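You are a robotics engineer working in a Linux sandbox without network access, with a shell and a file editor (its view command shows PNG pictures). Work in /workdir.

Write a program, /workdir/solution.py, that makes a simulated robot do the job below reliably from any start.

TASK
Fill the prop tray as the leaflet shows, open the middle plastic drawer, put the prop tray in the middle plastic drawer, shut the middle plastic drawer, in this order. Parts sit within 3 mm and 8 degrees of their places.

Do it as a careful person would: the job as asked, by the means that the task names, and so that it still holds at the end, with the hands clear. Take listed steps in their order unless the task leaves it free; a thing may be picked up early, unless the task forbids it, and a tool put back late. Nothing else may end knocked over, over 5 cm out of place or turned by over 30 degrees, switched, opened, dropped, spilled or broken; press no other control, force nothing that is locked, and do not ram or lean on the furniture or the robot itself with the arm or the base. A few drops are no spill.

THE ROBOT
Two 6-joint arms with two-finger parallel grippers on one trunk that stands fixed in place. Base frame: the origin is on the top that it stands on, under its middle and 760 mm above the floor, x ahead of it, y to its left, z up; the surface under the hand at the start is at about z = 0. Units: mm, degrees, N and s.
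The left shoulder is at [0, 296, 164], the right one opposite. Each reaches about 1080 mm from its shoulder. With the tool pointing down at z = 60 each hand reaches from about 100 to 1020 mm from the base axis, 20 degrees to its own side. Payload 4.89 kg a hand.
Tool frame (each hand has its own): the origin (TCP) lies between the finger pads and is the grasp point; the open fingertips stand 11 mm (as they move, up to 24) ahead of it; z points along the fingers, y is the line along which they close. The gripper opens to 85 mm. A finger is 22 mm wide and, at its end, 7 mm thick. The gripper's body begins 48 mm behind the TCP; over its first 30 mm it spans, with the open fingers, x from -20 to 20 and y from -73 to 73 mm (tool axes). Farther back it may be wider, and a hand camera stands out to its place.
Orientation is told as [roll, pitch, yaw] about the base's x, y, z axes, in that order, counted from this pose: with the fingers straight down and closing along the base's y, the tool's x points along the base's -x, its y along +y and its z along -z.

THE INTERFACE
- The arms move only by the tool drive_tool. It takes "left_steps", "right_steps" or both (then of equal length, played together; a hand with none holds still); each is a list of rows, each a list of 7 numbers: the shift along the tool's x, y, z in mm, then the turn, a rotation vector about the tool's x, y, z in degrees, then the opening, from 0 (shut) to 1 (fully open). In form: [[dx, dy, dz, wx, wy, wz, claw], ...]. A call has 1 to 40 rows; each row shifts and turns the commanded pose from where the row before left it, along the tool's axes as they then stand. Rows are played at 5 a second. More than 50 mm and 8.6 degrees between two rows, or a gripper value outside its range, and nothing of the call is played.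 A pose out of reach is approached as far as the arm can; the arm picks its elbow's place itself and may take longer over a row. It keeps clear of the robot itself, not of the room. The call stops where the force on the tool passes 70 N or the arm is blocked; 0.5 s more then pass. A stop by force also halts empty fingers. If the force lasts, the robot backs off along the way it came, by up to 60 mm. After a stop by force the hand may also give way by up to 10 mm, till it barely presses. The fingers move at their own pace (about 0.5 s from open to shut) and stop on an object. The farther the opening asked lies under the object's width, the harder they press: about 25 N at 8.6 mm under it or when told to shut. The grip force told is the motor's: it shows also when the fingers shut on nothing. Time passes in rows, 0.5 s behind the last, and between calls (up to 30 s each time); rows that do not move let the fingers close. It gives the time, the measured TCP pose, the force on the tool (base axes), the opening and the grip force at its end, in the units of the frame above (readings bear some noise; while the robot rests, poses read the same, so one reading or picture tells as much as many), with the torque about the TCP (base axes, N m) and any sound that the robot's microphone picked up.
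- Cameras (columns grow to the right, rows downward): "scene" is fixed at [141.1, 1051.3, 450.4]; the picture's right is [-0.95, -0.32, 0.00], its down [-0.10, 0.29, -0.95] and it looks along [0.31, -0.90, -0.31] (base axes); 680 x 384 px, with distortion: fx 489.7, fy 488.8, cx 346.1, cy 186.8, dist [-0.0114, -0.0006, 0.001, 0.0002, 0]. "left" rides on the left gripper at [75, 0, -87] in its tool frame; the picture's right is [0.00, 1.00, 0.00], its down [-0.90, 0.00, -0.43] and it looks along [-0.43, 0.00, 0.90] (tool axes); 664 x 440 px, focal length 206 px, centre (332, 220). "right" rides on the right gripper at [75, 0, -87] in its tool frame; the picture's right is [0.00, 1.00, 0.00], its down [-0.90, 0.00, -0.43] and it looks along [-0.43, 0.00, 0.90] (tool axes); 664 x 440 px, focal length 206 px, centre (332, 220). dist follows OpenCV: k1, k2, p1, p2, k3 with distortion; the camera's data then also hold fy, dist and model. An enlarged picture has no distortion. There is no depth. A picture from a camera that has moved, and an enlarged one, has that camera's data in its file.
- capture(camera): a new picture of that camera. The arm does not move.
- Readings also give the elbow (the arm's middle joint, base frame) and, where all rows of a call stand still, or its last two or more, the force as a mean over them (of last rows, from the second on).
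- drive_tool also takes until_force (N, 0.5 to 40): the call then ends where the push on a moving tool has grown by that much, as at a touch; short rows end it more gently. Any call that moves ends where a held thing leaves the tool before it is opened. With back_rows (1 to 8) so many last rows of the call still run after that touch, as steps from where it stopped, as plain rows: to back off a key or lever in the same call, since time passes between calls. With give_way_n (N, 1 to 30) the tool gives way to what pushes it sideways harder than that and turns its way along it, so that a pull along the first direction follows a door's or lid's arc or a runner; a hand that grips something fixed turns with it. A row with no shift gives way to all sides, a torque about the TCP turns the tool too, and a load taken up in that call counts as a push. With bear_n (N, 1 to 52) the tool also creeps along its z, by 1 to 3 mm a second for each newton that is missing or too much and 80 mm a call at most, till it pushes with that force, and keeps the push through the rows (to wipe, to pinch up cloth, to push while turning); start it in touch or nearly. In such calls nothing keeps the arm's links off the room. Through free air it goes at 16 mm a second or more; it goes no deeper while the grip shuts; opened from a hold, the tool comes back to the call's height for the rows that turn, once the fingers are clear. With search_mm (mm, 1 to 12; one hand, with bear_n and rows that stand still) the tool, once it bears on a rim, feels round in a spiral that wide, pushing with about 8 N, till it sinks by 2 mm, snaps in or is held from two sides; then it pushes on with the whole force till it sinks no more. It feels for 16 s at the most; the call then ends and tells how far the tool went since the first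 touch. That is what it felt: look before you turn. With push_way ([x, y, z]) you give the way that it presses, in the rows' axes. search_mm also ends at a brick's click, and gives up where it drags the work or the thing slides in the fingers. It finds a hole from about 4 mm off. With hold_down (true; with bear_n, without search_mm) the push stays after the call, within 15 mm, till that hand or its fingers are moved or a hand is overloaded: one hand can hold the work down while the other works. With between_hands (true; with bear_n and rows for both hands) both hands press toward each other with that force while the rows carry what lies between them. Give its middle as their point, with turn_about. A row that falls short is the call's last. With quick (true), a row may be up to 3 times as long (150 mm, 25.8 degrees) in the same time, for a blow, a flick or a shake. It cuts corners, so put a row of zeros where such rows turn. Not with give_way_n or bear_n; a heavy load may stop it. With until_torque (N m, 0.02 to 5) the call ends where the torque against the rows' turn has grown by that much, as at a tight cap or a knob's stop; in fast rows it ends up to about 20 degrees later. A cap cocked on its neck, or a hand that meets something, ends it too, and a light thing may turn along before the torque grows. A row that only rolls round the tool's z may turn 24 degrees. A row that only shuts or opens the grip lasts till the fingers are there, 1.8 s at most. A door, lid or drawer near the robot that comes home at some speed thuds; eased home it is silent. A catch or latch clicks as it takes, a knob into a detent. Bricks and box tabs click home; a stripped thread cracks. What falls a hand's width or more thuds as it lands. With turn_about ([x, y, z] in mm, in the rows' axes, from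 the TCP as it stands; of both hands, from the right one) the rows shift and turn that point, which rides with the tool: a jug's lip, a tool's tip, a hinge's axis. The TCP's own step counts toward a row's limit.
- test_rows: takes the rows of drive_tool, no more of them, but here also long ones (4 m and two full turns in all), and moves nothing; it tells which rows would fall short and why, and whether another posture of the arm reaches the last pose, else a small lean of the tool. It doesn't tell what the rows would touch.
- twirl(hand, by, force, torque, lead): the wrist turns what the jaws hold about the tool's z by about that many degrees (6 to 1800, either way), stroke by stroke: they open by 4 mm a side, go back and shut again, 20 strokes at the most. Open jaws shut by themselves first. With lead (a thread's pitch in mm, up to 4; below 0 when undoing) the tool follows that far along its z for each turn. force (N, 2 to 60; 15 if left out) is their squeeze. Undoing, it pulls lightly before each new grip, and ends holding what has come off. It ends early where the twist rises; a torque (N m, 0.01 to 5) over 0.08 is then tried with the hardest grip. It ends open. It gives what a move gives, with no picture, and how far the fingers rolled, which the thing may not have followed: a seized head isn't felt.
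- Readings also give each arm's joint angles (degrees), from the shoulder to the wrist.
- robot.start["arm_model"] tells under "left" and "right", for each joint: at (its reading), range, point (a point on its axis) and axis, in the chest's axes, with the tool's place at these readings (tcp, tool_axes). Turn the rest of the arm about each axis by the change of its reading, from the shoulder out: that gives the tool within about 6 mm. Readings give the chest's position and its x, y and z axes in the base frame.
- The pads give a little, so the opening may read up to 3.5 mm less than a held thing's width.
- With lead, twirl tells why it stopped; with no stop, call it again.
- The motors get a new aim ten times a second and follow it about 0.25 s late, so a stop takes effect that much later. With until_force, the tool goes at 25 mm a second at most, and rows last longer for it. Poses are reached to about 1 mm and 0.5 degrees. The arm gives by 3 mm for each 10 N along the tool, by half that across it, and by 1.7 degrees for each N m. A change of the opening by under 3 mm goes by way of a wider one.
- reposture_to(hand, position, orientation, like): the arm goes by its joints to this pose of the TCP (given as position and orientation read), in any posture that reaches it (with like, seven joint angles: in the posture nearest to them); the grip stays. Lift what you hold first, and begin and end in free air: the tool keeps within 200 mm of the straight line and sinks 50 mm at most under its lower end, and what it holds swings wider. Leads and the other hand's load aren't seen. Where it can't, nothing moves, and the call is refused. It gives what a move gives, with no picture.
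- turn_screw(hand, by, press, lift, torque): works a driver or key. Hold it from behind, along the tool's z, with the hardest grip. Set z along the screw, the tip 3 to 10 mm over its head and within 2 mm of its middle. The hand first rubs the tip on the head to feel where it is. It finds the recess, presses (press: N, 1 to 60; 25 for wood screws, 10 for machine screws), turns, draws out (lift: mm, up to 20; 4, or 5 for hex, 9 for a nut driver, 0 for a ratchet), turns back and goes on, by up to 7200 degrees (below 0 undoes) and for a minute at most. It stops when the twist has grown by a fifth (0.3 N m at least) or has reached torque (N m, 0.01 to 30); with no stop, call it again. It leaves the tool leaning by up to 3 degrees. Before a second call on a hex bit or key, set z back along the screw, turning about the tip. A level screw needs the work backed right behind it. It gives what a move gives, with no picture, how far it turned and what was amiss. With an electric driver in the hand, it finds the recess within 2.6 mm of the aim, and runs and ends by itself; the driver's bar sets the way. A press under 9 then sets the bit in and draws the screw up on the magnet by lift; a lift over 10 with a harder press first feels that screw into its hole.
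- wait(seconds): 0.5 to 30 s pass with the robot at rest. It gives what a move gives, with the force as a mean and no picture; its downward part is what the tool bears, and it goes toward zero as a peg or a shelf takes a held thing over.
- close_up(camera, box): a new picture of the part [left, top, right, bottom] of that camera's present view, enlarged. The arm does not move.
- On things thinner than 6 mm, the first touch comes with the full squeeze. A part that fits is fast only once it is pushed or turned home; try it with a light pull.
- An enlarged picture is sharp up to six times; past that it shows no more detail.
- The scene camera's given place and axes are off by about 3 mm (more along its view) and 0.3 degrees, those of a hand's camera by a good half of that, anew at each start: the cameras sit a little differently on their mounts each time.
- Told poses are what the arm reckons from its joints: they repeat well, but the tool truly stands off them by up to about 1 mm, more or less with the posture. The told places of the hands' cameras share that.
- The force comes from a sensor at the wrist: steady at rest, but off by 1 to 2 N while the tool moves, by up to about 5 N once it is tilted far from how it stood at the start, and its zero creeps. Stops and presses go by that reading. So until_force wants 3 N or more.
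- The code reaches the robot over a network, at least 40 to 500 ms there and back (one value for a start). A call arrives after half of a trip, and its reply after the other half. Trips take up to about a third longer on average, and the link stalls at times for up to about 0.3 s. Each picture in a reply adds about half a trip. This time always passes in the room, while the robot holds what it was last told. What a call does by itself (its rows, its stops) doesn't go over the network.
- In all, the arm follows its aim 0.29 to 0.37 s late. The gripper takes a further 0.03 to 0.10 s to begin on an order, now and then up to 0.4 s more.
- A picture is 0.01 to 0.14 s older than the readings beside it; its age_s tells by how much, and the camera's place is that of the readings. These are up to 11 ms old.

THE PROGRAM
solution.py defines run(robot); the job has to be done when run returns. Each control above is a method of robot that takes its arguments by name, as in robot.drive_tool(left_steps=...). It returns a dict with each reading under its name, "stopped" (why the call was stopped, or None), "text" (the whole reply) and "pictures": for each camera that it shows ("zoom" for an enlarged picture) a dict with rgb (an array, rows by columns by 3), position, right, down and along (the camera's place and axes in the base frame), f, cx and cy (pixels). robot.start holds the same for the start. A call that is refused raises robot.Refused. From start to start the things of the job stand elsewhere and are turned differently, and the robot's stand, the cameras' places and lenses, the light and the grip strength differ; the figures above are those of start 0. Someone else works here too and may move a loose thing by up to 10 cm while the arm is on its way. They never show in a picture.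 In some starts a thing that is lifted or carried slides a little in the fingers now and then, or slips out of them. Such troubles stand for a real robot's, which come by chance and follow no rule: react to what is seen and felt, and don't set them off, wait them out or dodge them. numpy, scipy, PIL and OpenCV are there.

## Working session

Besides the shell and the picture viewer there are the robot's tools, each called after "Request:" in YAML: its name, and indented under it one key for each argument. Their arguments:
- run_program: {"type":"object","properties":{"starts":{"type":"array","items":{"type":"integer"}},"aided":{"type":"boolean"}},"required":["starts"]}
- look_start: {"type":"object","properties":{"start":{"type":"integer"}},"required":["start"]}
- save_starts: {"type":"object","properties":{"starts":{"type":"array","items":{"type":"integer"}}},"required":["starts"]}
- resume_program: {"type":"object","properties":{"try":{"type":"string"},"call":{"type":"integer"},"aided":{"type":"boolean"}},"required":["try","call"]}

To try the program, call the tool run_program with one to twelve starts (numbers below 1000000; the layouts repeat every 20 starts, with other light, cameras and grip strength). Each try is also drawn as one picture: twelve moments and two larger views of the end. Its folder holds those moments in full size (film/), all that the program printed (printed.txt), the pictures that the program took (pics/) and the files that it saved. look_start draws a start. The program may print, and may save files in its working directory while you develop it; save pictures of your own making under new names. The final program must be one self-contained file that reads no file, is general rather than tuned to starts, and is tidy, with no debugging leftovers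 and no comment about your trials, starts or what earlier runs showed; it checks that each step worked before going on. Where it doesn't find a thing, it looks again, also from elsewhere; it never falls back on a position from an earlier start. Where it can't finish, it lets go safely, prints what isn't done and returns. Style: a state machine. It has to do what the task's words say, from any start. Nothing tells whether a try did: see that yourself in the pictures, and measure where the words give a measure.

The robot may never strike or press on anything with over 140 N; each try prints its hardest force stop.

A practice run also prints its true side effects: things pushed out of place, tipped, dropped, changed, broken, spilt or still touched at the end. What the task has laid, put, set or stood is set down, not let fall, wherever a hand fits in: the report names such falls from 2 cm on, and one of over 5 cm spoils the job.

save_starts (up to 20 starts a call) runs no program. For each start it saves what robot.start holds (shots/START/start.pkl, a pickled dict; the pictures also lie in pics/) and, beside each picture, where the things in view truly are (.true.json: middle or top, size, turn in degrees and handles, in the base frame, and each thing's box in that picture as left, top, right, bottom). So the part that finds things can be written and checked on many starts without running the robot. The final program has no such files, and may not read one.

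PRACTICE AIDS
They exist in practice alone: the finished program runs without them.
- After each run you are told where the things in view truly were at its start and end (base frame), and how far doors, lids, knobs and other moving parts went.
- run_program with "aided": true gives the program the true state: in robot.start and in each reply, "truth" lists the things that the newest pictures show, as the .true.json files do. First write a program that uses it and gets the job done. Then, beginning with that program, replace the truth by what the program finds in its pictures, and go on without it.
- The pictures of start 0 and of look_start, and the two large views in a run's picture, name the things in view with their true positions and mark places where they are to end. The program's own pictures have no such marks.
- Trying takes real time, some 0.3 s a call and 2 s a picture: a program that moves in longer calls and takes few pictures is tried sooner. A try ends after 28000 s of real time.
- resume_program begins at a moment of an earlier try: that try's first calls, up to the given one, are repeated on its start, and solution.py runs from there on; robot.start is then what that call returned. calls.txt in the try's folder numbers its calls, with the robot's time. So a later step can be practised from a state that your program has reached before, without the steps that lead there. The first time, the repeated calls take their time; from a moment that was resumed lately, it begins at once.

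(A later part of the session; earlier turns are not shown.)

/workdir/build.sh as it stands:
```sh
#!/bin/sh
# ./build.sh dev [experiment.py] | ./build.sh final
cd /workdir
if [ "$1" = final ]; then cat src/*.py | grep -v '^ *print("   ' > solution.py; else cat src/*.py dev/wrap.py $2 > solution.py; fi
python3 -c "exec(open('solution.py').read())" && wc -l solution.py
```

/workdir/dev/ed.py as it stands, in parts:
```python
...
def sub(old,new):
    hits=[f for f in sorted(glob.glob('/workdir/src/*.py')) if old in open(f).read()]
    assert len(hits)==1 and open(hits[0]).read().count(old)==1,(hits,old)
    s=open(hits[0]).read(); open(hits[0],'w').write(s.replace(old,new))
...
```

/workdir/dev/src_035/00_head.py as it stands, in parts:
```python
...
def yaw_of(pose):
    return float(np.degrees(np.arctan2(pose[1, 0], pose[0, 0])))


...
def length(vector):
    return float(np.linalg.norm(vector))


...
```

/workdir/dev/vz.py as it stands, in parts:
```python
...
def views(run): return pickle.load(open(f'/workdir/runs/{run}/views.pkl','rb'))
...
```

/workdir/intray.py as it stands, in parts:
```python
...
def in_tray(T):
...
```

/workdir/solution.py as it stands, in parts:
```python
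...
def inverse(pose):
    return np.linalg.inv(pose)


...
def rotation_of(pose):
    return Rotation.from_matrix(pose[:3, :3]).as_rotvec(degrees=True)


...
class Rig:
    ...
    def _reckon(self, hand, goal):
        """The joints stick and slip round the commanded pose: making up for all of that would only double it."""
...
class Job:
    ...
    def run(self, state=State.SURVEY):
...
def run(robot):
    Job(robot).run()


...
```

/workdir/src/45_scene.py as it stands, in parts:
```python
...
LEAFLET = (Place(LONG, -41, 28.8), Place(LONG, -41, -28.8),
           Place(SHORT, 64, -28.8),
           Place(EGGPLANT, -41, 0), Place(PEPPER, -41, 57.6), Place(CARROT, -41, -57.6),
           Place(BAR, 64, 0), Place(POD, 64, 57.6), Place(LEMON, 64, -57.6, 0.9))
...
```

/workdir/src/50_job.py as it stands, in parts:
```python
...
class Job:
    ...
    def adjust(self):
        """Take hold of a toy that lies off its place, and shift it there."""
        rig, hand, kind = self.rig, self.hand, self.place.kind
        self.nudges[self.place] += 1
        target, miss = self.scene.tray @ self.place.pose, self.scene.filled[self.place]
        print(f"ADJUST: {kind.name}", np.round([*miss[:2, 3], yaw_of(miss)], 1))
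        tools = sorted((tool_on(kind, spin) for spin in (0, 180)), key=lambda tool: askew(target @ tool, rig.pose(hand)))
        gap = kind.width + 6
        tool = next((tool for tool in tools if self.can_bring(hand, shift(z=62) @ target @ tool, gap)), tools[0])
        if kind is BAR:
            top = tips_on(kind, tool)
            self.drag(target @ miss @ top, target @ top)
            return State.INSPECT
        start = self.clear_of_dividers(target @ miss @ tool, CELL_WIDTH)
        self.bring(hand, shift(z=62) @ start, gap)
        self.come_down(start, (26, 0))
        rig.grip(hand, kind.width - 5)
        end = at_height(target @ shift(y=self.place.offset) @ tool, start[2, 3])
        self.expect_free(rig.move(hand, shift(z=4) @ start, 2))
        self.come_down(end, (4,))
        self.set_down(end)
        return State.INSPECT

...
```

Request:
run_program:
  starts: [54,55,56,57,58,59]
  aided: true

```text
start 54: the program ran to its end; ended at 587 s after 258 calls; force stops 0; side effects: none; picture: runs/040_start54/film.png
truly, at the start (base frame, mm): prop tray middle [252.0, -18.0, 28.0], turned 37.0 degrees; long divider middle [460.0, 81.0, 22.0], turned -109.0 degrees; long divider middle [503.0, 67.0, 22.0], turned -109.0 degrees; short divider middle [545.0, 52.0, 22.0], turned -109.0 degrees; toy carrot middle [356.0, -426.0, 20.0], turned 81.0 degrees; toy eggplant middle [252.0, -226.0, 16.0], turned -159.0 degrees; toy pepper middle [614.0, -199.0, 22.0], turned 149.0 degrees; toy lemon middle [446.0, -481.0, 25.0], turned 31.0 degrees; flat wooden bar middle [574.0, -368.0, 8.0], turned -54.0 degrees; coffee pod middle [320.0, -312.0, 22.0], turned 152.0 degrees; toy carrot middle [327.0, 330.0, 20.0], turned 115.0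 degrees; toy eggplant middle [261.0, 205.0, 16.0], turned 134.0 degrees; toy lemon middle [475.0, 216.0, 25.0], turned -150.0 degrees; coffee pod middle [408.0, 370.0, 22.0], turned -3.0 degrees; middle plastic drawer middle [802.0, -483.0, 136.0], slid to 0.0 (shut 0.0, open 210.0); middle plastic drawer inside top [761.0, -458.0, 122.0], turned -122.0 degrees
truly, at the end (base frame, mm): prop tray middle [760.0, -458.0, 150.0], turned -122.0 degrees; long divider middle [757.0, -409.0, 136.0], turned 58.0 degrees; long divider middle [805.0, -439.0, 136.0], turned 58.0 degrees; short divider middle [702.0, -498.0, 136.0], turned 58.0 degrees; toy carrot middle [732.0, -392.0, 146.0], turned -122.0 degrees; toy eggplant middle [782.0, -424.0, 142.0], turned -121.0 degrees; toy pepper middle [829.0, -455.0, 149.0], turned -121.0 degrees; toy lemon middle [678.0, -483.0, 152.0], turned 59.0 degrees; flat wooden bar middle [726.0, -512.0, 134.0], turned -122.0 degrees; coffee pod middle [774.0, -543.0, 149.0], turned -58.0 degrees; toy carrot middle [327.0, 330.0, 20.0], turned 115.0 degrees; toy eggplant middle [261.0, 205.0, 16.0], turned 134.0 degrees; toy lemon middle [475.0, 216.0, 25.0], turned -150.0 degrees; coffee pod middle [408.0, 370.0, 22.0], turned -3.0 degrees; middle plastic drawer middle [802.0, -483.0, 136.0], slid to 0.3 (shut 0.0, open 210.0); middle plastic drawer inside top [762.0, -458.0, 122.0], turned -122.0 degrees
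truly, parts that move: middle plastic drawer slides from 0 (shut) to 210 (open) mm: 0 at the start, 0 to 204.2 on the way, 0.3 at the end
The job is done.

start 55: the program ran to its end; ended at 572 s after 282 calls; force stops 0; side effects: none; picture: runs/040_start55/film.png
truly, at the start (base frame, mm): prop tray middle [290.0, 10.0, 28.0], turned -90.0 degrees; long divider middle [417.0, 61.0, 22.0], turned -89.0 degrees; long divider middle [462.0, 62.0, 22.0], turned -89.0 degrees; short divider middle [507.0, 62.0, 22.0], turned -89.0 degrees; toy carrot middle [322.0, -243.0, 20.0], turned 65.0 degrees; toy eggplant middle [213.0, -154.0, 16.0], turned 157.0 degrees; toy pepper middle [440.0, -419.0, 22.0], turned 160.0 degrees; toy lemon middle [315.0, -402.0, 25.0], turned 54.0 degrees; flat wooden bar middle [556.0, -168.0, 8.0], turned 164.0 degrees; coffee pod middle [198.0, -329.0, 22.0], turned -122.0 degrees; toy carrot middle [407.0, 268.0, 20.0], turned 176.0 degrees; toy eggplant middle [239.0, 177.0, 16.0], turned -132.0 degrees; toy lemon middle [282.0, 315.0, 25.0], turned -87.0 degrees; coffee pod middle [372.0, 471.0, 22.0], turned 112.0 degrees; middle plastic drawer middle [756.0, -485.0, 136.0], slid to 0.0 (shut 0.0, open 210.0); middle plastic drawer inside top [726.0, -448.0, 122.0], turned -141.0 degrees
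truly, at the end (base frame, mm): prop tray middle [725.0, -447.0, 150.0], turned -141.0 degrees; long divider middle [739.0, -399.0, 136.0], turned -141.0 degrees; long divider middle [775.0, -443.0, 136.0], turned -141.0 degrees; short divider middle [658.0, -465.0, 136.0], turned -141.0 degrees; toy carrot middle [322.0, -243.0, 20.0], turned 65.0 degrees; toy eggplant middle [213.0, -154.0, 16.0], turned 157.0 degrees; toy pepper middle [794.0, -464.0, 149.0], turned -140.0 degrees; toy lemon middle [640.0, -444.0, 152.0], turned 39.0 degrees; flat wooden bar middle [677.0, -488.0, 134.0], turned 40.0 degrees; coffee pod middle [198.0, -329.0, 22.0], turned -122.0 degrees; toy carrot middle [720.0, -376.0, 146.0], turned -141.0 degrees; toy eggplant middle [757.0, -420.0, 142.0], turned -141.0 degrees; toy lemon middle [282.0, 315.0, 25.0], turned -87.0 degrees; coffee pod middle [712.0, -533.0, 149.0], turned 25.0 degrees; middle plastic drawer middle [756.0, -486.0, 136.0], slid to -0.0 (shut 0.0, open 210.0); middle plastic drawer inside top [725.0, -449.0, 122.0], turned -141.0 degrees
truly, parts that move: middle plastic drawer slides from 0 (shut) to 210 (open) mm: 0 at the start, 0 to 203.5 on the way, -0 at the end
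ADJUST: eggplant [ 1.7 -0.7  0. ]
The job is done.

start 56: the program ran to its end; ended at 745 s after 307 calls; force stops 0; side effects: none; picture: runs/040_start56/film.png
truly, at the start (base frame, mm): prop tray middle [273.0, 33.0, 28.0], turned 112.0 degrees; long divider middle [464.0, 71.0, 22.0], turned -86.0 degrees; long divider middle [509.0, 74.0, 22.0], turned -86.0 degrees; short divider middle [553.0, 77.0, 22.0], turned -86.0 degrees; toy carrot middle [265.0, -420.0, 20.0], turned -137.0 degrees; toy eggplant middle [287.0, -186.0, 16.0], turned 161.0 degrees; toy pepper middle [586.0, -343.0, 22.0], turned -88.0 degrees; toy lemon middle [399.0, -412.0, 25.0], turned 51.0 degrees; flat wooden bar middle [369.0, -309.0, 8.0], turned -3.0 degrees; coffee pod middle [506.0, -486.0, 22.0], turned -95.0 degrees; toy carrot middle [296.0, 332.0, 20.0], turned -31.0 degrees; toy eggplant middle [512.0, 222.0, 16.0], turned -176.0 degrees; toy lemon middle [454.0, 319.0, 25.0], turned 70.0 degrees; coffee pod middle [514.0, 443.0, 22.0], turned -161.0 degrees; middle plastic drawer middle [778.0, -523.0, 136.0], slid to 0.0 (shut 0.0, open 210.0); middle plastic drawer inside top [753.0, -482.0, 122.0], turned -149.0 degrees
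truly, at the end (base frame, mm): prop tray middle [753.0, -481.0, 150.0], turned -149.0 degrees; long divider middle [772.0, -436.0, 136.0], turned 31.0 degrees; long divider middle [802.0, -484.0, 136.0], turned 31.0 degrees; short divider middle [682.0, -490.0, 136.0], turned 31.0 degrees; toy carrot middle [265.0, -420.0, 20.0], turned -137.0 degrees; toy eggplant middle [788.0, -460.0, 142.0], turned -149.0 degrees; toy pepper middle [818.0, -510.0, 149.0], turned -149.0 degrees; toy lemon middle [399.0, -412.0, 25.0], turned 51.0 degrees; flat wooden bar middle [698.0, -514.0, 134.0], turned 32.0 degrees; coffee pod middle [506.0, -486.0, 22.0], turned -95.0 degrees; toy carrot middle [757.0, -410.0, 146.0], turned -149.0 degrees; toy eggplant middle [512.0, 222.0, 16.0], turned -176.0 degrees; toy lemon middle [668.0, -467.0, 152.0], turned -149.0 degrees; coffee pod middle [728.0, -563.0, 149.0], turned -114.0 degrees; middle plastic drawer middle [778.0, -524.0, 136.0], slid to -0.0 (shut 0.0, open 210.0); middle plastic drawer inside top [753.0, -483.0, 122.0], turned -149.0 degrees
truly, parts that move: middle plastic drawer slides from 0 (shut) to 210 (open) mm: 0 at the start, 0 to 203.9 on the way, -0 at the end
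ADJUST: coffee pod [-1.6 -0.9 -0. ]
ADJUST: coffee pod [ 1.5 -1.  -0. ]
ADJUST: lemon [ 2.8  0.6 -2.6]
The job is done.

start 57: the program ran to its end; ended at 627 s after 300 calls; force stops 0; side effects: none; picture: runs/040_start57/film.png
truly, at the start (base frame, mm): prop tray middle [289.0, -6.0, 28.0], turned -89.0 degrees; long divider middle [456.0, 67.0, 22.0], turned -94.0 degrees; long divider middle [501.0, 64.0, 22.0], turned -94.0 degrees; short divider middle [546.0, 61.0, 22.0], turned -94.0 degrees; toy carrot middle [449.0, -479.0, 20.0], turned -148.0 degrees; toy eggplant middle [350.0, -237.0, 16.0], turned -10.0 degrees; toy pepper middle [618.0, -384.0, 22.0], turned -102.0 degrees; toy lemon middle [268.0, -470.0, 25.0], turned 69.0 degrees; flat wooden bar middle [666.0, -233.0, 8.0], turned 29.0 degrees; coffee pod middle [489.0, -50.0, 22.0], turned -86.0 degrees; toy carrot middle [305.0, 205.0, 20.0], turned -168.0 degrees; toy eggplant middle [473.0, 297.0, 16.0], turned 37.0 degrees; toy lemon middle [344.0, 436.0, 25.0], turned 165.0 degrees; coffee pod middle [329.0, 344.0, 22.0], turned 102.0 degrees; middle plastic drawer middle [802.0, -501.0, 136.0], slid to 0.0 (shut 0.0, open 210.0); middle plastic drawer inside top [765.0, -471.0, 122.0], turned -130.0 degrees
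truly, at the end (base frame, mm): prop tray middle [764.0, -469.0, 150.0], turned -129.0 degrees; long divider middle [768.0, -419.0, 136.0], turned -129.0 degrees; long divider middle [813.0, -455.0, 136.0], turned -129.0 degrees; short divider middle [702.0, -500.0, 136.0], turned -129.0 degrees; toy carrot middle [449.0, -479.0, 20.0], turned -148.0 degrees; toy eggplant middle [790.0, -437.0, 142.0], turned -129.0 degrees; toy pepper middle [835.0, -474.0, 149.0], turned -129.0 degrees; toy lemon middle [268.0, -470.0, 25.0], turned 69.0 degrees; flat wooden bar middle [724.0, -519.0, 134.0], turned 50.0 degrees; coffee pod middle [489.0, -50.0, 22.0], turned -86.0 degrees; toy carrot middle [746.0, -400.0, 146.0], turned -129.0 degrees; toy eggplant middle [473.0, 297.0, 16.0], turned 37.0 degrees; toy lemon middle [681.0, -482.0, 152.0], turned 51.0 degrees; coffee pod middle [768.0, -555.0, 149.0], turned 102.0 degrees; middle plastic drawer middle [802.0, -502.0, 136.0], slid to 0.9 (shut 0.0, open 210.0); middle plastic drawer inside top [765.0, -471.0, 122.0], turned -130.0 degrees
truly, parts that move: middle plastic drawer slides from 0 (shut) to 210 (open) mm: 0 at the start, 0 to 203.9 on the way, 0.9 at the end
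ADJUST: carrot [1.6 0.9 0.1]
ADJUST: lemon [-0.8  2.  -0.4]
The job is done.

start 58: the program ran to its end; ended at 583 s after 272 calls; force stops 0; side effects: none; picture: runs/040_start58/film.png
truly, at the start (base frame, mm): prop tray middle [291.0, 43.0, 28.0], turned 162.0 degrees; long divider middle [463.0, 77.0, 22.0], turned -88.0 degrees; long divider middle [508.0, 78.0, 22.0], turned -88.0 degrees; short divider middle [553.0, 80.0, 22.0], turned -88.0 degrees; toy carrot middle [350.0, -237.0, 20.0], turned -166.0 degrees; toy eggplant middle [242.0, -142.0, 16.0], turned -37.0 degrees; toy pepper middle [587.0, -242.0, 22.0], turned -90.0 degrees; toy lemon middle [333.0, -425.0, 25.0], turned -75.0 degrees; flat wooden bar middle [724.0, 12.0, 8.0], turned -2.0 degrees; coffee pod middle [466.0, -393.0, 22.0], turned -166.0 degrees; toy carrot middle [527.0, 243.0, 20.0], turned 96.0 degrees; toy eggplant middle [306.0, 319.0, 16.0], turned 155.0 degrees; toy lemon middle [377.0, 411.0, 25.0], turned 16.0 degrees; coffee pod middle [414.0, 331.0, 22.0], turned -154.0 degrees; middle plastic drawer middle [795.0, -506.0, 136.0], slid to 0.0 (shut 0.0, open 210.0); middle plastic drawer inside top [768.0, -466.0, 122.0], turned -146.0 degrees
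truly, at the end (base frame, mm): prop tray middle [767.0, -464.0, 150.0], turned -146.0 degrees; long divider middle [785.0, -418.0, 136.0], turned 34.0 degrees; long divider middle [817.0, -465.0, 136.0], turned 33.0 degrees; short divider middle [698.0, -476.0, 136.0], turned 34.0 degrees; toy carrot middle [350.0, -237.0, 20.0], turned -166.0 degrees; toy eggplant middle [802.0, -442.0, 142.0], turned -147.0 degrees; toy pepper middle [832.0, -489.0, 149.0], turned -146.0 degrees; toy lemon middle [333.0, -425.0, 25.0], turned -75.0 degrees; flat wooden bar middle [714.0, -500.0, 134.0], turned 34.0 degrees; coffee pod middle [466.0, -393.0, 22.0], turned -166.0 degrees; toy carrot middle [769.0, -394.0, 146.0], turned -146.0 degrees; toy eggplant middle [306.0, 319.0, 16.0], turned 155.0 degrees; toy lemon middle [683.0, -453.0, 152.0], turned 34.0 degrees; coffee pod middle [747.0, -547.0, 149.0], turned 133.0 degrees; middle plastic drawer middle [795.0, -506.0, 136.0], slid to -0.0 (shut 0.0, open 210.0); middle plastic drawer inside top [769.0, -466.0, 122.0], turned -146.0 degrees
truly, parts that move: middle plastic drawer slides from 0 (shut) to 210 (open) mm: 0 at the start, 0 to 202.8 on the way, -0 at the end
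ADJUST: coffee pod [ 3.3 -0.3 -0. ]
The job is done.

start 59: the program ran to its end; ended at 591 s after 288 calls; force stops 0; side effects: none; picture: runs/040_start59/film.png
truly, at the start (base frame, mm): prop tray middle [313.0, -57.0, 28.0], turned -5.0 degrees; long divider middle [478.0, 26.0, 22.0], turned -93.0 degrees; long divider middle [523.0, 23.0, 22.0], turned -93.0 degrees; short divider middle [568.0, 20.0, 22.0], turned -93.0 degrees; toy carrot middle [428.0, -470.0, 20.0], turned -2.0 degrees; toy eggplant middle [304.0, -347.0, 16.0], turned -23.0 degrees; toy pepper middle [659.0, -359.0, 22.0], turned -139.0 degrees; toy lemon middle [319.0, -483.0, 25.0], turned 102.0 degrees; flat wooden bar middle [708.0, 66.0, 8.0], turned -112.0 degrees; coffee pod middle [587.0, -232.0, 22.0], turned 86.0 degrees; toy carrot middle [424.0, 256.0, 20.0], turned 64.0 degrees; toy eggplant middle [458.0, 141.0, 16.0], turned 167.0 degrees; toy lemon middle [343.0, 131.0, 25.0], turned -87.0 degrees; coffee pod middle [248.0, 116.0, 22.0], turned -10.0 degrees; middle plastic drawer middle [795.0, -528.0, 136.0], slid to 0.0 (shut 0.0, open 210.0); middle plastic drawer inside top [766.0, -491.0, 122.0], turned -142.0 degrees
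truly, at the end (base frame, mm): prop tray middle [766.0, -489.0, 150.0], turned -142.0 degrees; long divider middle [781.0, -441.0, 136.0], turned -142.0 degrees; long divider middle [817.0, -486.0, 136.0], turned -142.0 degrees; short divider middle [698.0, -506.0, 136.0], turned -142.0 degrees; toy carrot middle [428.0, -470.0, 20.0], turned -2.0 degrees; toy eggplant middle [304.0, -347.0, 16.0], turned -23.0 degrees; toy pepper middle [833.0, -510.0, 149.0], turned -142.0 degrees; toy lemon middle [680.0, -485.0, 152.0], turned -142.0 degrees; flat wooden bar middle [715.0, -529.0, 134.0], turned 38.0 degrees; coffee pod middle [752.0, -574.0, 149.0], turned -32.0 degrees; toy carrot middle [763.0, -418.0, 146.0], turned -142.0 degrees; toy eggplant middle [799.0, -464.0, 142.0], turned -141.0 degrees; toy lemon middle [343.0, 131.0, 25.0], turned -87.0 degrees; coffee pod middle [248.0, 116.0, 22.0], turned -10.0 degrees; middle plastic drawer middle [796.0, -529.0, 136.0], slid to -0.0 (shut 0.0, open 210.0); middle plastic drawer inside top [766.0, -491.0, 122.0], turned -142.0 degrees
truly, parts that move: middle plastic drawer slides from 0 (shut) to 210 (open) mm: 0 at the start, 0 to 204 on the way, -0 at the end
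ADJUST: carrot [-0.1  1.8 -0.2]
The job is done.
```

```bash
cd /workdir && cp -r src dev/src_040 && cat > /tmp/p.py <<'E'
exec(open('/workdir/dev/ed.py').read())
sub('''        print(f"ADJUST: {kind.name}", np.round([*miss[:2, 3], yaw_of(miss)], 1))
''','''        print("   adjust", kind.name, np.round([*miss[:2, 3], yaw_of(miss)], 1))
''')
E
python3 /tmp/p.py; ./build.sh final; cat src/00_head.py src/20_vision.py; cat > fin.py <<'E'
# fin.py RUN..: mean true offsets in the tray over the views after the stow (aided runs)
exec(open('/workdir/intray.py').read().split("if __name__")[0])
for r in sys.argv[1:]:
    V=views(r); acc={}
    ks=[k for k in V if V[k]['truth']]
    for k in ks[-3:]:
        tray,o=in_tray(V[k]['truth'])
        for i,v in o.items(): acc.setdefault(i,[]).append(v)
    print(r,*[f"{LEAFLET[i].kind.name.split()[-1][:4]} {length(np.mean(v,0)[:2]):.1f}/{np.mean(v,0)[3]:.0f}" for i,v in sorted(acc.items())])
E
python3 fin.py $(cd runs; ls -d 039_* 040_*)
```

```text
1890 solution.py
"""Fill the prop tray as the leaflet shows and put it away in the middle drawer.

Units are mm, degrees, N and s.  A pose is a 4 x 4 matrix in the robot's base frame.
"""
import functools
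import itertools
from dataclasses import dataclass, replace
from enum import Enum, auto

import cv2
import numpy as np
from scipy import ndimage
from scipy.spatial import ConvexHull
from scipy.spatial.transform import Rotation

HANDS = ("left", "right")
OTHER = {"left": "right", "right": "left"}
SIDE = {"left": 1, "right": -1}
UP = np.array([0.0, 0.0, 1.0])


class Trouble(Exception):
    """A step did not work out."""


# ---------------------------------------------------------------- poses

def shift(x=0.0, y=0.0, z=0.0):
    pose = np.eye(4)
    pose[:3, 3] = x, y, z
    return pose


def turn(x=0.0, y=0.0, z=0.0):
    """The pose of a rotation vector."""
    pose = np.eye(4)
    pose[:3, :3] = cv2.Rodrigues(np.radians([x, y, z]))[0]
    return pose


def flat(x, y, yaw, z=0.0):
    return shift(x, y, z) @ turn(z=yaw)


def inverse(pose):
    return np.linalg.inv(pose)


def apply(pose, points):
    return np.asarray(points, float) @ pose[:3, :3].T + pose[:3, 3]


def yaw_of(pose):
    return float(np.degrees(np.arctan2(pose[1, 0], pose[0, 0])))


def rotation_of(pose):
    return Rotation.from_matrix(pose[:3, :3]).as_rotvec(degrees=True)


def wrap(angle, period=360.0):
    return (angle + period / 2) % period - period / 2


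def length(vector):
    return float(np.linalg.norm(vector))


def unit(vector):
    return np.asarray(vector, float) / max(length(vector), 1e-9)


def at_height(pose, z):
    return shift(z=z - pose[2, 3]) @ pose


def apart(first, second):
    return length(first[:3, 3] - second[:3, 3])


def askew(first, second):
    return length(rotation_of(inverse(first) @ second))


DOWN = turn(y=180)  # the tool with its fingers straight down, closing along y


# ---------------------------------------------------------------- pictures

MOUNT = shift(75, 0, -87.5) @ turn(y=-25.5) @ turn(z=90)  # a hand camera in its tool's frame
LENS_F, LENS_CENTRE = 206.0, np.array([332.0, 220.0])


def between(values, low, high):
    return (values > low) & (values < high)


class View:
    """A picture from a hand camera; `mount` is where that camera truly sits on the tool."""

    def __init__(self, picture, mount=MOUNT, gap=FULL_GAP):
        told = shift(*picture["position"])
        told[:3, :3] = np.column_stack([picture["right"], picture["down"], picture["along"]])
        self.tool = told @ inverse(MOUNT)
        self.pose = self.tool @ mount
        self.f = picture["f"]
        self.centre = np.array([picture["cx"], picture["cy"]]) - 0.5
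        self.rgb = cv2.GaussianBlur(np.asarray(picture["rgb"], np.float32) / 255, (0, 0), 0.8)
        self.shape = self.rgb.shape[:2]
        self.tint = self.rgb - 0.9 * self.rgb.mean(axis=2, keepdims=True)
        red, _, blue = cv2.split(self.rgb)
        self.shades = {"redness": np.log(red + 0.08), "blueness": np.log(blue + 0.08), "coolness": 2 * (blue - red)}
        self.open = ~self._gripper_mask(gap)
        self._paints = self._classify()

    def project(self, points):
        local = apply(inverse(self.pose), points)
        return self.centre + self.f * local[..., :2] / np.maximum(local[..., 2:], 1.0)

    def lift(self, pixels, z):
        """Where the rays of these pixels meet the level z."""
        slopes = (np.asarray(pixels, float) - self.centre) / self.f
        rays = slopes @ self.pose[:3, :2].T + self.pose[:3, 2]
        return self.pose[:3, 3] + rays * (z - self.pose[2, 3]) / np.minimum(rays[..., 2:], -1e-3)

    def sample(self, image, pixels):
        """Values of an image at an (n, m, 2) or (n, 2) array of pixels; zero outside it."""
        grid = np.asarray(pixels, np.float32)
        if grid.ndim == 2:
            return ndimage.map_coordinates(np.asarray(image, np.float32), grid.T[::-1], order=1)
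        return cv2.remap(np.asarray(image, np.float32), grid, None, cv2.INTER_LINEAR)

    def cover(self, hulls, pose=np.eye(4), grow=0):
        """The pixels that these convex pieces cover."""
        mask = np.zeros(self.shape, np.uint8)
        for hull in hulls:
            corners = np.clip(self.project(apply(pose, hull)), -2e4, 2e4)
            polygon = cv2.convexHull(np.round(corners).astype(np.int32))
            cv2.fillConvexPoly(mask, polygon, 1)
            if grow:
                cv2.polylines(mask, [polygon], True, 1, 2 * int(grow) + 1)
        return mask > 0

    def paint(self, name):
        return self._paints[name]

    def _gripper_mask(self, gap):
        tip, half = tip_reach(gap), gap / 2
        back = np.vstack([box((-8, 8), (half, half + 13), (tip - 7,)), box((-12, 12), (half, half + 16), (tip - 38,))])
        links = np.vstack([box((-20, 20), (half, half + 34), (tip - 39,)), box((-20, 20), (8, 75), (-70,))])
        pieces = [*finger_pads(gap), back, links, back * (1, -1, 1), links * (1, -1, 1),
                  box((-20, 25), (-40, 40), (-54, -70))]
        return self.cover(pieces, self.tool, 2 + self.f / 150)

    def _classify(self):
        """Colour classes, judged against the table top nearby, since light and cameras differ."""
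        hue, sat, val = cv2.split(cv2.cvtColor(self.rgb, cv2.COLOR_RGB2HSV))
        hue = wrap(hue - 140) + 140
        plain = between(hue, 28.5, 40) & between(sat, 0.5, 0.86) & (val > 0.25) & self.open
        d_hue, d_sat, d_val = (hue - self._local_mean(hue, plain, 33.5), sat - self._local_mean(sat, plain, 0.68),
                               val / self._local_mean(val, plain, 0.67))
        d_hue = np.where((val > 0.97) & (d_hue > 0), np.maximum(d_hue - 4, 0), d_hue)
        green = between(hue, 62, 175) & (sat > 0.3) & (val > 0.06)
        orange = between(d_hue, -20, -4.5) & (sat > 0.76) & (d_val > 0.4)
        table = between(d_hue, -6.5, 6) & (d_sat > -0.2) & (d_val > 0.25) & ~orange
        return {
            "table": table,
            "thing": ~table,
            "carrot": orange | green,
            "red": between(hue, -18, 13) & (sat > 0.55) & (d_val > 0.25),
            "yellow": between(d_hue, 5, 28) & (sat > 0.8) & (d_val > 0.45),
            "lid": between(d_hue, 2.5, 70) & between(sat, 0.25, 0.8) & ((d_val > 1.06) | between(d_hue, 7, 35)),
            "blue": between(hue, 195, 224) & (sat > 0.55) & (d_val > 0.12),
            "violet": between(hue, 226, 300) & (sat > 0.3) & (val > 0.04),
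            "slate": (d_val < 0.92) & ((sat < 0.36) | (between(hue, 160, 226) & (sat < 0.55))),
            "pale": (d_sat < -0.14) & (d_val > 0.5),
            "wood": (d_sat < -0.14) & (d_val > 0.5) & (sat > 0.22),
            "white": (sat < 0.3) & (d_val > 0.62),
            "finger": (sat * d_val < 0.42) & (d_val < 0.75),
        }

    def _local_mean(self, channel, where, usual):
        def spread(image):
            return cv2.GaussianBlur(cv2.resize(image, (83, 55), interpolation=cv2.INTER_AREA), (0, 0), self.f / 50)
        weight = where.astype(np.float32)
        typical = np.median(channel[where]) if where.sum() > 500 else usual
        mean = (spread(channel * weight) + 0.02 * typical) / (spread(weight) + 0.02)
        return cv2.resize(mean.astype(np.float32), self.shape[::-1])


# ---------------------------------------------------------------- fitting outlines

@dataclass
class Fit:
    pose: np.ndarray
    support: float  # the share of the visible outline that lies on an edge in the pictures
    seen: float     # the share of the outline that is visible


def outline(view, hulls, pose, spacing=2.0):
    """Points on the outline of convex pieces, with the outward normals in the picture."""
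    polygons, found = [], []
    for hull in hulls:
        points = apply(pose, hull)
        pixels = view.project(points)
        order = cv2.convexHull(pixels.astype(np.float32), returnPoints=False).ravel()
        points, pixels = points[order], pixels[order]
        sides = np.roll(pixels, -1, axis=0) - pixels
        spans = np.linalg.norm(sides, axis=1) + 1e-9
        normals = sides[:, ::-1] * (1, -1) / spans[:, None]
        ends = np.cumsum(spans)
        step = max(spacing * view.f / length(points.mean(0) - view.pose[:3, 3]), 1.5, ends[-1] / 600)
        marks = np.arange(step / 2, ends[-1], step)
        side = np.searchsorted(ends, marks)
        share = 1 - (ends[side] - marks) / spans[side]
        found.append((points[side] + share[:, None] * (np.roll(points, -1, axis=0) - points)[side], normals[side]))
        polygons.append((normals, np.sum(normals * pixels, axis=1)))
    kept = []
    for index, (points, normals) in enumerate(found):
        beside = view.project(points) + 0.3 * normals
        free = np.ones(len(points), bool)
        for walls, offsets in polygons[:index] + polygons[index + 1:]:
            free &= (beside @ walls.T - offsets).max(axis=1, initial=-1) > 0
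        kept.append((points[free], normals[free]))
    return np.vstack([k[0] for k in kept]), np.vstack([k[1] for k in kept])


def peak_of(curves):
    """Where each row has its highest point, finer than a sample."""
    rows = np.arange(len(curves))
    best = 1 + np.argmax(curves[:, 1:-1], axis=1)
    before, at, after = (curves[rows, best + k] for k in (-1, 0, 1))
    return best + np.clip(0.5 * (after - before) / np.maximum(2 * at - before - after, 1e-9), -0.5, 0.5)


def find_edges(view, paint, pixels, normals, reach):
    """How far along each normal the paint ends, in pixels, and whether it does so within reach."""
    steps = np.arange(-np.ceil(reach) - 5, np.ceil(reach) + 5.1, 0.5)
    lines = pixels[:, None] + steps[:, None] * normals[:, None]
    rows = np.arange(len(pixels))
    nearness = np.clip(1 - 0.4 * (steps / reach) ** 2, 0, None) * (np.abs(steps) < reach + 1)
    if paint in view.shades:
        fall = -ndimage.gaussian_filter1d(view.sample(view.shades[paint], lines), 1.2, axis=1, order=1)
        return steps[0] + peak_of(fall * nearness) / 2, (fall * nearness).max(axis=1) > 0.008
    fall = -ndimage.gaussian_filter1d(view.sample(view.paint(paint), lines), 4, axis=1, order=1, mode="nearest")
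    rough = np.argmax(fall * nearness, axis=1)
    change = np.linalg.norm(ndimage.gaussian_filter1d(view.sample(view.tint, lines), 1.2, axis=1, order=1), axis=2)
    window = np.exp(-((steps - steps[rough][:, None]) / 3.5) ** 4)
    return steps[0] + peak_of(change * window) / 2, fall[rows, rough] > 0.05


ON_TABLE = (30, 30, 0, 0, 0, 30)  # how far a pose may be off: along, then about its own x, y and z


def fit_outline(views, hulls, paint, start, slack=ON_TABLE, reach=8.0, hidden=(), within=0.8, above=-np.inf):
    """Move a shape from its start pose until its outline lies on the edges in the views.

    Left out are the parts that the `hidden` hulls cover and those lower than `above` in the shape's frame.
    """
    scale = np.array(slack, float) * (1, 1, 1, *np.radians([1, 1, 1]))
    usable = [view.open & ~view.cover(hidden, grow=2) for view in views]
    pose, total, support, seen = start, np.zeros(6), 0.0, 0.0
    for span in np.geomspace(reach, 1.5 * within, 5).repeat(2):
        slopes, misses, weights, good, visible, count = [], [], [], 0, 0, 0
        for view, mask in zip(views, usable):
            points, normals = outline(view, hulls, pose)
            pixels = view.project(points)
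            count += len(points)
            keep = np.minimum(view.sample(mask, pixels - 4 * normals), view.sample(mask, pixels + 4 * normals)) > 0.99
            keep &= apply(inverse(pose), points)[:, 2] > above
            if not keep.any():
                continue
            points, normals, pixels = points[keep], normals[keep], pixels[keep]
            local = apply(inverse(view.pose), points)
            grain = np.maximum(local[:, 2], 20) / view.f
            offsets, found = find_edges(view, paint, pixels, normals, max(span / np.median(grain), 2.5))
            found &= view.sample(mask, pixels + (offsets[:, None] + 2) * normals) > 0.99
            outward = np.column_stack([normals, -np.sum(normals * local[:, :2], axis=1) / (grain * view.f)])
            outward = outward @ view.pose[:3, :3].T @ pose[:3, :3]
            miss = offsets * grain
            slopes.append(np.hstack([outward, np.cross(apply(inverse(pose), points), outward)]) * scale)
            misses.append(miss)
            weights.append(found / (1 + (miss / np.maximum(span / 3, 0.7 * grain)) ** 2) ** 2 / (0.3 + grain ** 2))
            good += np.sum(found & (np.abs(miss) < np.maximum(within, 1.2 * grain)))
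            visible += len(points)
        if visible < 8:
            return Fit(pose, 0.0, 0.0)
        slopes, misses, weights = np.vstack(slopes), np.hstack(misses), np.hstack(weights)
        step = np.linalg.solve((slopes.T * weights) @ slopes + np.eye(6), (slopes.T * weights) @ misses - total)
        total += step
        pose = pose @ shift(*(step * scale)[:3]) @ turn(*np.degrees(step * scale)[3:])
        support, seen = good / visible, visible / count
    return Fit(pose, float(support), float(seen))


FINGER_BOX = [202, 190, 462, 362]  # the part of a hand camera's view that shows the open fingers


def fit_mount(picture):
    """Where a camera truly sits on its tool, from a picture of the open fingers."""
    view = View(picture)
    backs = [box((-8, 16), (side * 49, side * 70), (-2, -30)) for side in (-1, 1)]
    view.open = ~view.cover(backs, view.tool)
    view.open[int(view.project(apply(view.tool, (0, 0, -18)))[1]):] = False
    fit = fit_outline([view], finger_pads(FULL_GAP), "finger", view.tool, (3, 3, 3, 0, 0, 0.3), 5, within=0.3)
    return Fit(inverse(fit.pose) @ view.pose, fit.support, fit.seen)


039_start47 divi 0.8/0 divi 0.6/0 divi 1.5/0 eggp 0.4/0 pepp 0.1/1 carr 0.1/0 bar 0.1/1 pod 0.4/0 lemo 2.0/1
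039_start48 divi 0.4/0 divi 0.5/0 divi 0.1/0 eggp 0.2/0 pepp 0.7/0 carr 0.6/0 bar 0.0/0 pod 0.5/0 lemo 0.6/-1
039_start49 divi 0.9/0 divi 1.1/0 divi 0.7/-1 eggp 1.4/0 pepp 2.2/0 carr 1.9/0 bar 1.2/-1 pod 1.0/0 lemo 2.1/0
039_start50 divi 0.1/0 divi 0.8/0 divi 0.7/0 eggp 1.8/0 pepp 1.0/0 carr 0.1/0 bar 1.0/0 pod 0.7/0 lemo 1.2/1
039_start51 divi 0.3/0 divi 0.2/0 divi 0.7/0 eggp 0.8/-2 pepp 1.1/1 carr 0.5/0 bar 0.3/-1 pod 0.8/0 lemo 1.0/0
039_start52 divi 1.0/0 divi 1.2/-1 divi 0.4/-1 eggp 1.0/0 pepp 1.5/0 carr 0.8/-1 bar 0.9/-1 pod 1.0/0 lemo 1.0/-1
039_start53 divi 0.7/0 divi 0.3/0 divi 0.6/0 eggp 1.0/1 pepp 1.1/0 carr 0.8/0 bar 0.4/0 pod 0.3/0 lemo 1.4/0
040_start54 divi 0.8/0 divi 0.7/0 divi 0.7/0 eggp 0.5/1 pepp 1.6/1 carr 1.3/0 bar 0.3/0 pod 1.0/0 lemo 1.2/1
040_start55 divi 0.7/0 divi 0.6/0 divi 0.8/0 eggp 1.5/0 pepp 2.1/1 carr 1.0/0 bar 1.9/1 pod 1.1/0 lemo 1.5/0
040_start56 divi 1.1/0 divi 1.4/0 divi 1.4/0 eggp 0.3/0 pepp 0.4/0 carr 1.7/0 bar 0.3/1 pod 0.7/0 lemo 2.1/0
040_start57 divi 0.9/0 divi 0.6/0 divi 0.9/0 eggp 0.2/0 pepp 0.6/0 carr 1.3/0 bar 0.3/-1 pod 0.5/0 lemo 1.8/0
040_start58 divi 0.1/-1 divi 0.8/0 divi 0.5/0 eggp 1.3/-1 pepp 1.2/0 carr 0.7/0 bar 0.2/0 pod 1.0/0 lemo 1.6/0
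040_start59 divi 0.7/0 divi 0.4/0 divi 0.1/0 eggp 0.4/1 pepp 0.9/0 carr 0.4/0 bar 0.9/0 pod 0.7/0 lemo 1.7/0
```

Request:
run_program:
  starts: [1000,1003]

```text
start 1000: the program ran to its end; ended at 555 s after 272 calls; force stops 0; side effects: none; picture: runs/041_start1000/film.png
truly, at the start (base frame, mm): prop tray middle [292.0, 22.0, 28.0], turned 170.0 degrees; long divider middle [484.0, 82.0, 22.0], turned -101.0 degrees; long divider middle [528.0, 73.0, 22.0], turned -101.0 degrees; short divider middle [573.0, 64.0, 22.0], turned -101.0 degrees; toy carrot middle [343.0, -284.0, 20.0], turned -3.0 degrees; toy eggplant middle [344.0, -191.0, 16.0], turned 114.0 degrees; toy pepper middle [609.0, -140.0, 22.0], turned -140.0 degrees; toy lemon middle [268.0, -372.0, 25.0], turned -7.0 degrees; flat wooden bar middle [591.0, -305.0, 8.0], turned -85.0 degrees; coffee pod middle [404.0, -492.0, 22.0], turned 163.0 degrees; toy carrot middle [283.0, 416.0, 20.0], turned -27.0 degrees; toy eggplant middle [247.0, 270.0, 16.0], turned 145.0 degrees; toy lemon middle [358.0, 247.0, 25.0], turned 162.0 degrees; coffee pod middle [423.0, 375.0, 22.0], turned -47.0 degrees; middle plastic drawer middle [729.0, -578.0, 136.0], slid to 0.0 (shut 0.0, open 210.0); middle plastic drawer inside top [708.0, -535.0, 122.0], turned -154.0 degrees
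truly, at the end (base frame, mm): prop tray middle [708.0, -534.0, 150.0], turned -154.0 degrees; long divider middle [732.0, -490.0, 136.0], turned 26.0 degrees; long divider middle [758.0, -541.0, 136.0], turned 26.0 degrees; short divider middle [637.0, -537.0, 136.0], turned 27.0 degrees; toy carrot middle [718.0, -464.0, 146.0], turned -154.0 degrees; toy eggplant middle [744.0, -515.0, 142.0], turned -154.0 degrees; toy pepper middle [769.0, -568.0, 149.0], turned -154.0 degrees; toy lemon middle [268.0, -372.0, 25.0], turned -7.0 degrees; flat wooden bar middle [650.0, -562.0, 134.0], turned 26.0 degrees; coffee pod middle [404.0, -492.0, 22.0], turned 163.0 degrees; toy carrot middle [283.0, 416.0, 20.0], turned -27.0 degrees; toy eggplant middle [247.0, 270.0, 16.0], turned 145.0 degrees; toy lemon middle [625.0, -511.0, 152.0], turned -153.0 degrees; coffee pod middle [675.0, -614.0, 149.0], turned -118.0 degrees; middle plastic drawer middle [730.0, -579.0, 136.0], slid to -0.0 (shut 0.0, open 210.0); middle plastic drawer inside top [709.0, -536.0, 122.0], turned -154.0 degrees
truly, parts that move: middle plastic drawer slides from 0 (shut) to 210 (open) mm: 0 at the start, 0 to 205.7 on the way, -0 at the end
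The job is done.

start 1003: the program ran to its end; ended at 602 s after 297 calls; force stops 0; side effects: none; picture: runs/041_start1003/film.png
truly, at the start (base frame, mm): prop tray middle [290.0, -40.0, 28.0], turned -172.0 degrees; long divider middle [476.0, 4.0, 22.0], turned -92.0 degrees; long divider middle [521.0, 3.0, 22.0], turned -92.0 degrees; short divider middle [566.0, 1.0, 22.0], turned -92.0 degrees; toy carrot middle [287.0, -344.0, 20.0], turned -53.0 degrees; toy eggplant middle [254.0, -237.0, 16.0], turned -161.0 degrees; toy pepper middle [346.0, -478.0, 22.0], turned 112.0 degrees; toy lemon middle [485.0, -510.0, 25.0], turned 107.0 degrees; flat wooden bar middle [390.0, -192.0, 8.0], turned 115.0 degrees; coffee pod middle [609.0, -223.0, 22.0], turned 42.0 degrees; toy carrot middle [443.0, 194.0, 20.0], turned 25.0 degrees; toy eggplant middle [312.0, 186.0, 16.0], turned -134.0 degrees; toy lemon middle [385.0, 394.0, 25.0], turned -149.0 degrees; coffee pod middle [436.0, 283.0, 22.0], turned 87.0 degrees; middle plastic drawer middle [765.0, -529.0, 136.0], slid to 0.0 (shut 0.0, open 210.0); middle plastic drawer inside top [725.0, -504.0, 122.0], turned -123.0 degrees
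truly, at the end (base frame, mm): prop tray middle [724.0, -501.0, 150.0], turned -123.0 degrees; long divider middle [722.0, -451.0, 136.0], turned -123.0 degrees; long divider middle [769.0, -482.0, 136.0], turned -123.0 degrees; short divider middle [665.0, -539.0, 136.0], turned -123.0 degrees; toy carrot middle [287.0, -344.0, 20.0], turned -53.0 degrees; toy eggplant middle [254.0, -237.0, 16.0], turned -161.0 degrees; toy pepper middle [795.0, -496.0, 149.0], turned -122.0 degrees; toy lemon middle [485.0, -510.0, 25.0], turned 107.0 degrees; flat wooden bar middle [690.0, -556.0, 134.0], turned -123.0 degrees; coffee pod middle [609.0, -223.0, 22.0], turned 42.0 degrees; toy carrot middle [698.0, -436.0, 146.0], turned -123.0 degrees; toy eggplant middle [745.0, -466.0, 142.0], turned -123.0 degrees; toy lemon middle [642.0, -525.0, 152.0], turned -123.0 degrees; coffee pod middle [738.0, -587.0, 149.0], turned 72.0 degrees; middle plastic drawer middle [765.0, -529.0, 136.0], slid to -0.0 (shut 0.0, open 210.0); marker cap middle [453.0, -363.0, 10.0], turned -124.0 degrees
truly, parts that move: middle plastic drawer slides from 0 (shut) to 210 (open) mm: 0 at the start, 0 to 203.2 on the way, -0 at the end
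The job is done.
```

```bash
cd /workdir && cp solution.py dev/final_041.py && cat > chk.py <<'E'
# chk.py "trayx trayy yaw; L x y yaw; L ..; S ..; C ..; E ..; P ..; M(lemon) ..; B ..; O(pod) .."
import sys,numpy as np
P={'L':[(-41,28.8),(-41,-28.8)],'S':[(64,-28.8)],'E':[(-41,0)],'P':[(-41,57.6)],'C':[(-41,-57.6)],'B':[(64,0)],'O':[(64,57.6)],'M':[(64,-57.6)]}
PER={'L':180,'S':180,'B':180,'M':180,'O':1}
for line in sys.argv[1:]:
    it=[s.split() for s in line.split(';')]; name=it[0][0]; x,y,a=map(float,it[0][1:]); r=np.radians(a); R=np.array([[np.cos(r),np.sin(r)],[-np.sin(r),np.cos(r)]]); o=[]
    for k,px,py,pa in it[1:]:
        p=R@(float(px)-x,float(py)-y); per=PER.get(k,360)
        o.append((k,min(np.hypot(*(p-q)) for q in P[k]),(float(pa)-a+per/2)%per-per/2))
    print(name,len(o),'max %.1f mm %.0f deg |'%(max(v[1] for v in o),max(abs(v[2]) for v in o)),*['%s%.1f'%v[:2] for v in o])
E
python3 chk.py "1000 708 -534 -154; L 732 -490 26; L 758 -541 26; S 637 -537 27; C 718 -464 -154; E 744 -515 -154; P 769 -568 -154; B 650 -562 26; M 625 -511 -153; O 675 -614 0" "1003 724 -501 -123; L 722 -451 -123; L 769 -482 -123; S 665 -539 -123; P 795 -496 -122; B 690 -556 -123; C 698 -436 -123; E 745 -466 -123; M 642 -525 -123; O 738 -587 0"
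cat > dev/e18.py <<'E'
DROPS = globals().get('DROPS') or ("eggplant", "pepper", "carrot", "wooden bar", "coffee pod", "lemon")
def with_drops(job, names, lo=0.0, hi=1.0):
    """own fault injection: open the fingers a little on the way to the tray"""
    rng = np.random.default_rng(int(abs(job.rig.robot.start["pictures"]["left"]["rgb"].astype(int).sum())))
    todo, follow, rig = list(names), job.rig.follow, job.rig
    def spoiled(hand, poses, **options):
        if _tb.extract_stack()[-2].name == 'put_in_place' and job.grasp.kind.name in todo:
            todo.remove(job.grasp.kind.name)
            k = int(np.clip(rng.uniform(lo, hi) * min(len(poses), 15), 0, len(poses) - 2))
            rows, at = [], rig.aim[hand]
            for i, pose in enumerate(poses[:k + 2]):
                step = inverse(at) @ pose; at = pose
                rows.append([*step[:3, 3].tolist(), *rotation_of(step).tolist(), 0 if i < k else (job.grasp.width + 3) / 85])
            rig.robot.drive_tool(**{hand + '_steps': rows})
            rig.reading = dict(rig.robot.drive_tool(**{hand + '_steps': [[0] * 7] * 2}), stopped='TEST DROP %s at row %d of %d' % (job.grasp.kind.name, k, len(poses)))
            rig._reckon(hand, poses[-1])
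            return rig.reading['stopped']
        return follow(hand, poses, **options)
    rig.follow = spoiled
def experiment(job):
    with_drops(job, DROPS); job.run()
E
./build.sh dev dev/e18.py
```

```text
1000 9 max 1.6 mm 1 deg | L0.3 L1.1 S1.2 C1.6 E1.3 P1.1 B0.5 M0.7 O0.7
1003 9 max 2.1 mm 1 deg | L0.2 L1.5 S0.0 P2.0 B1.6 C0.8 E1.5 M2.1 O1.1
1976 solution.py
```

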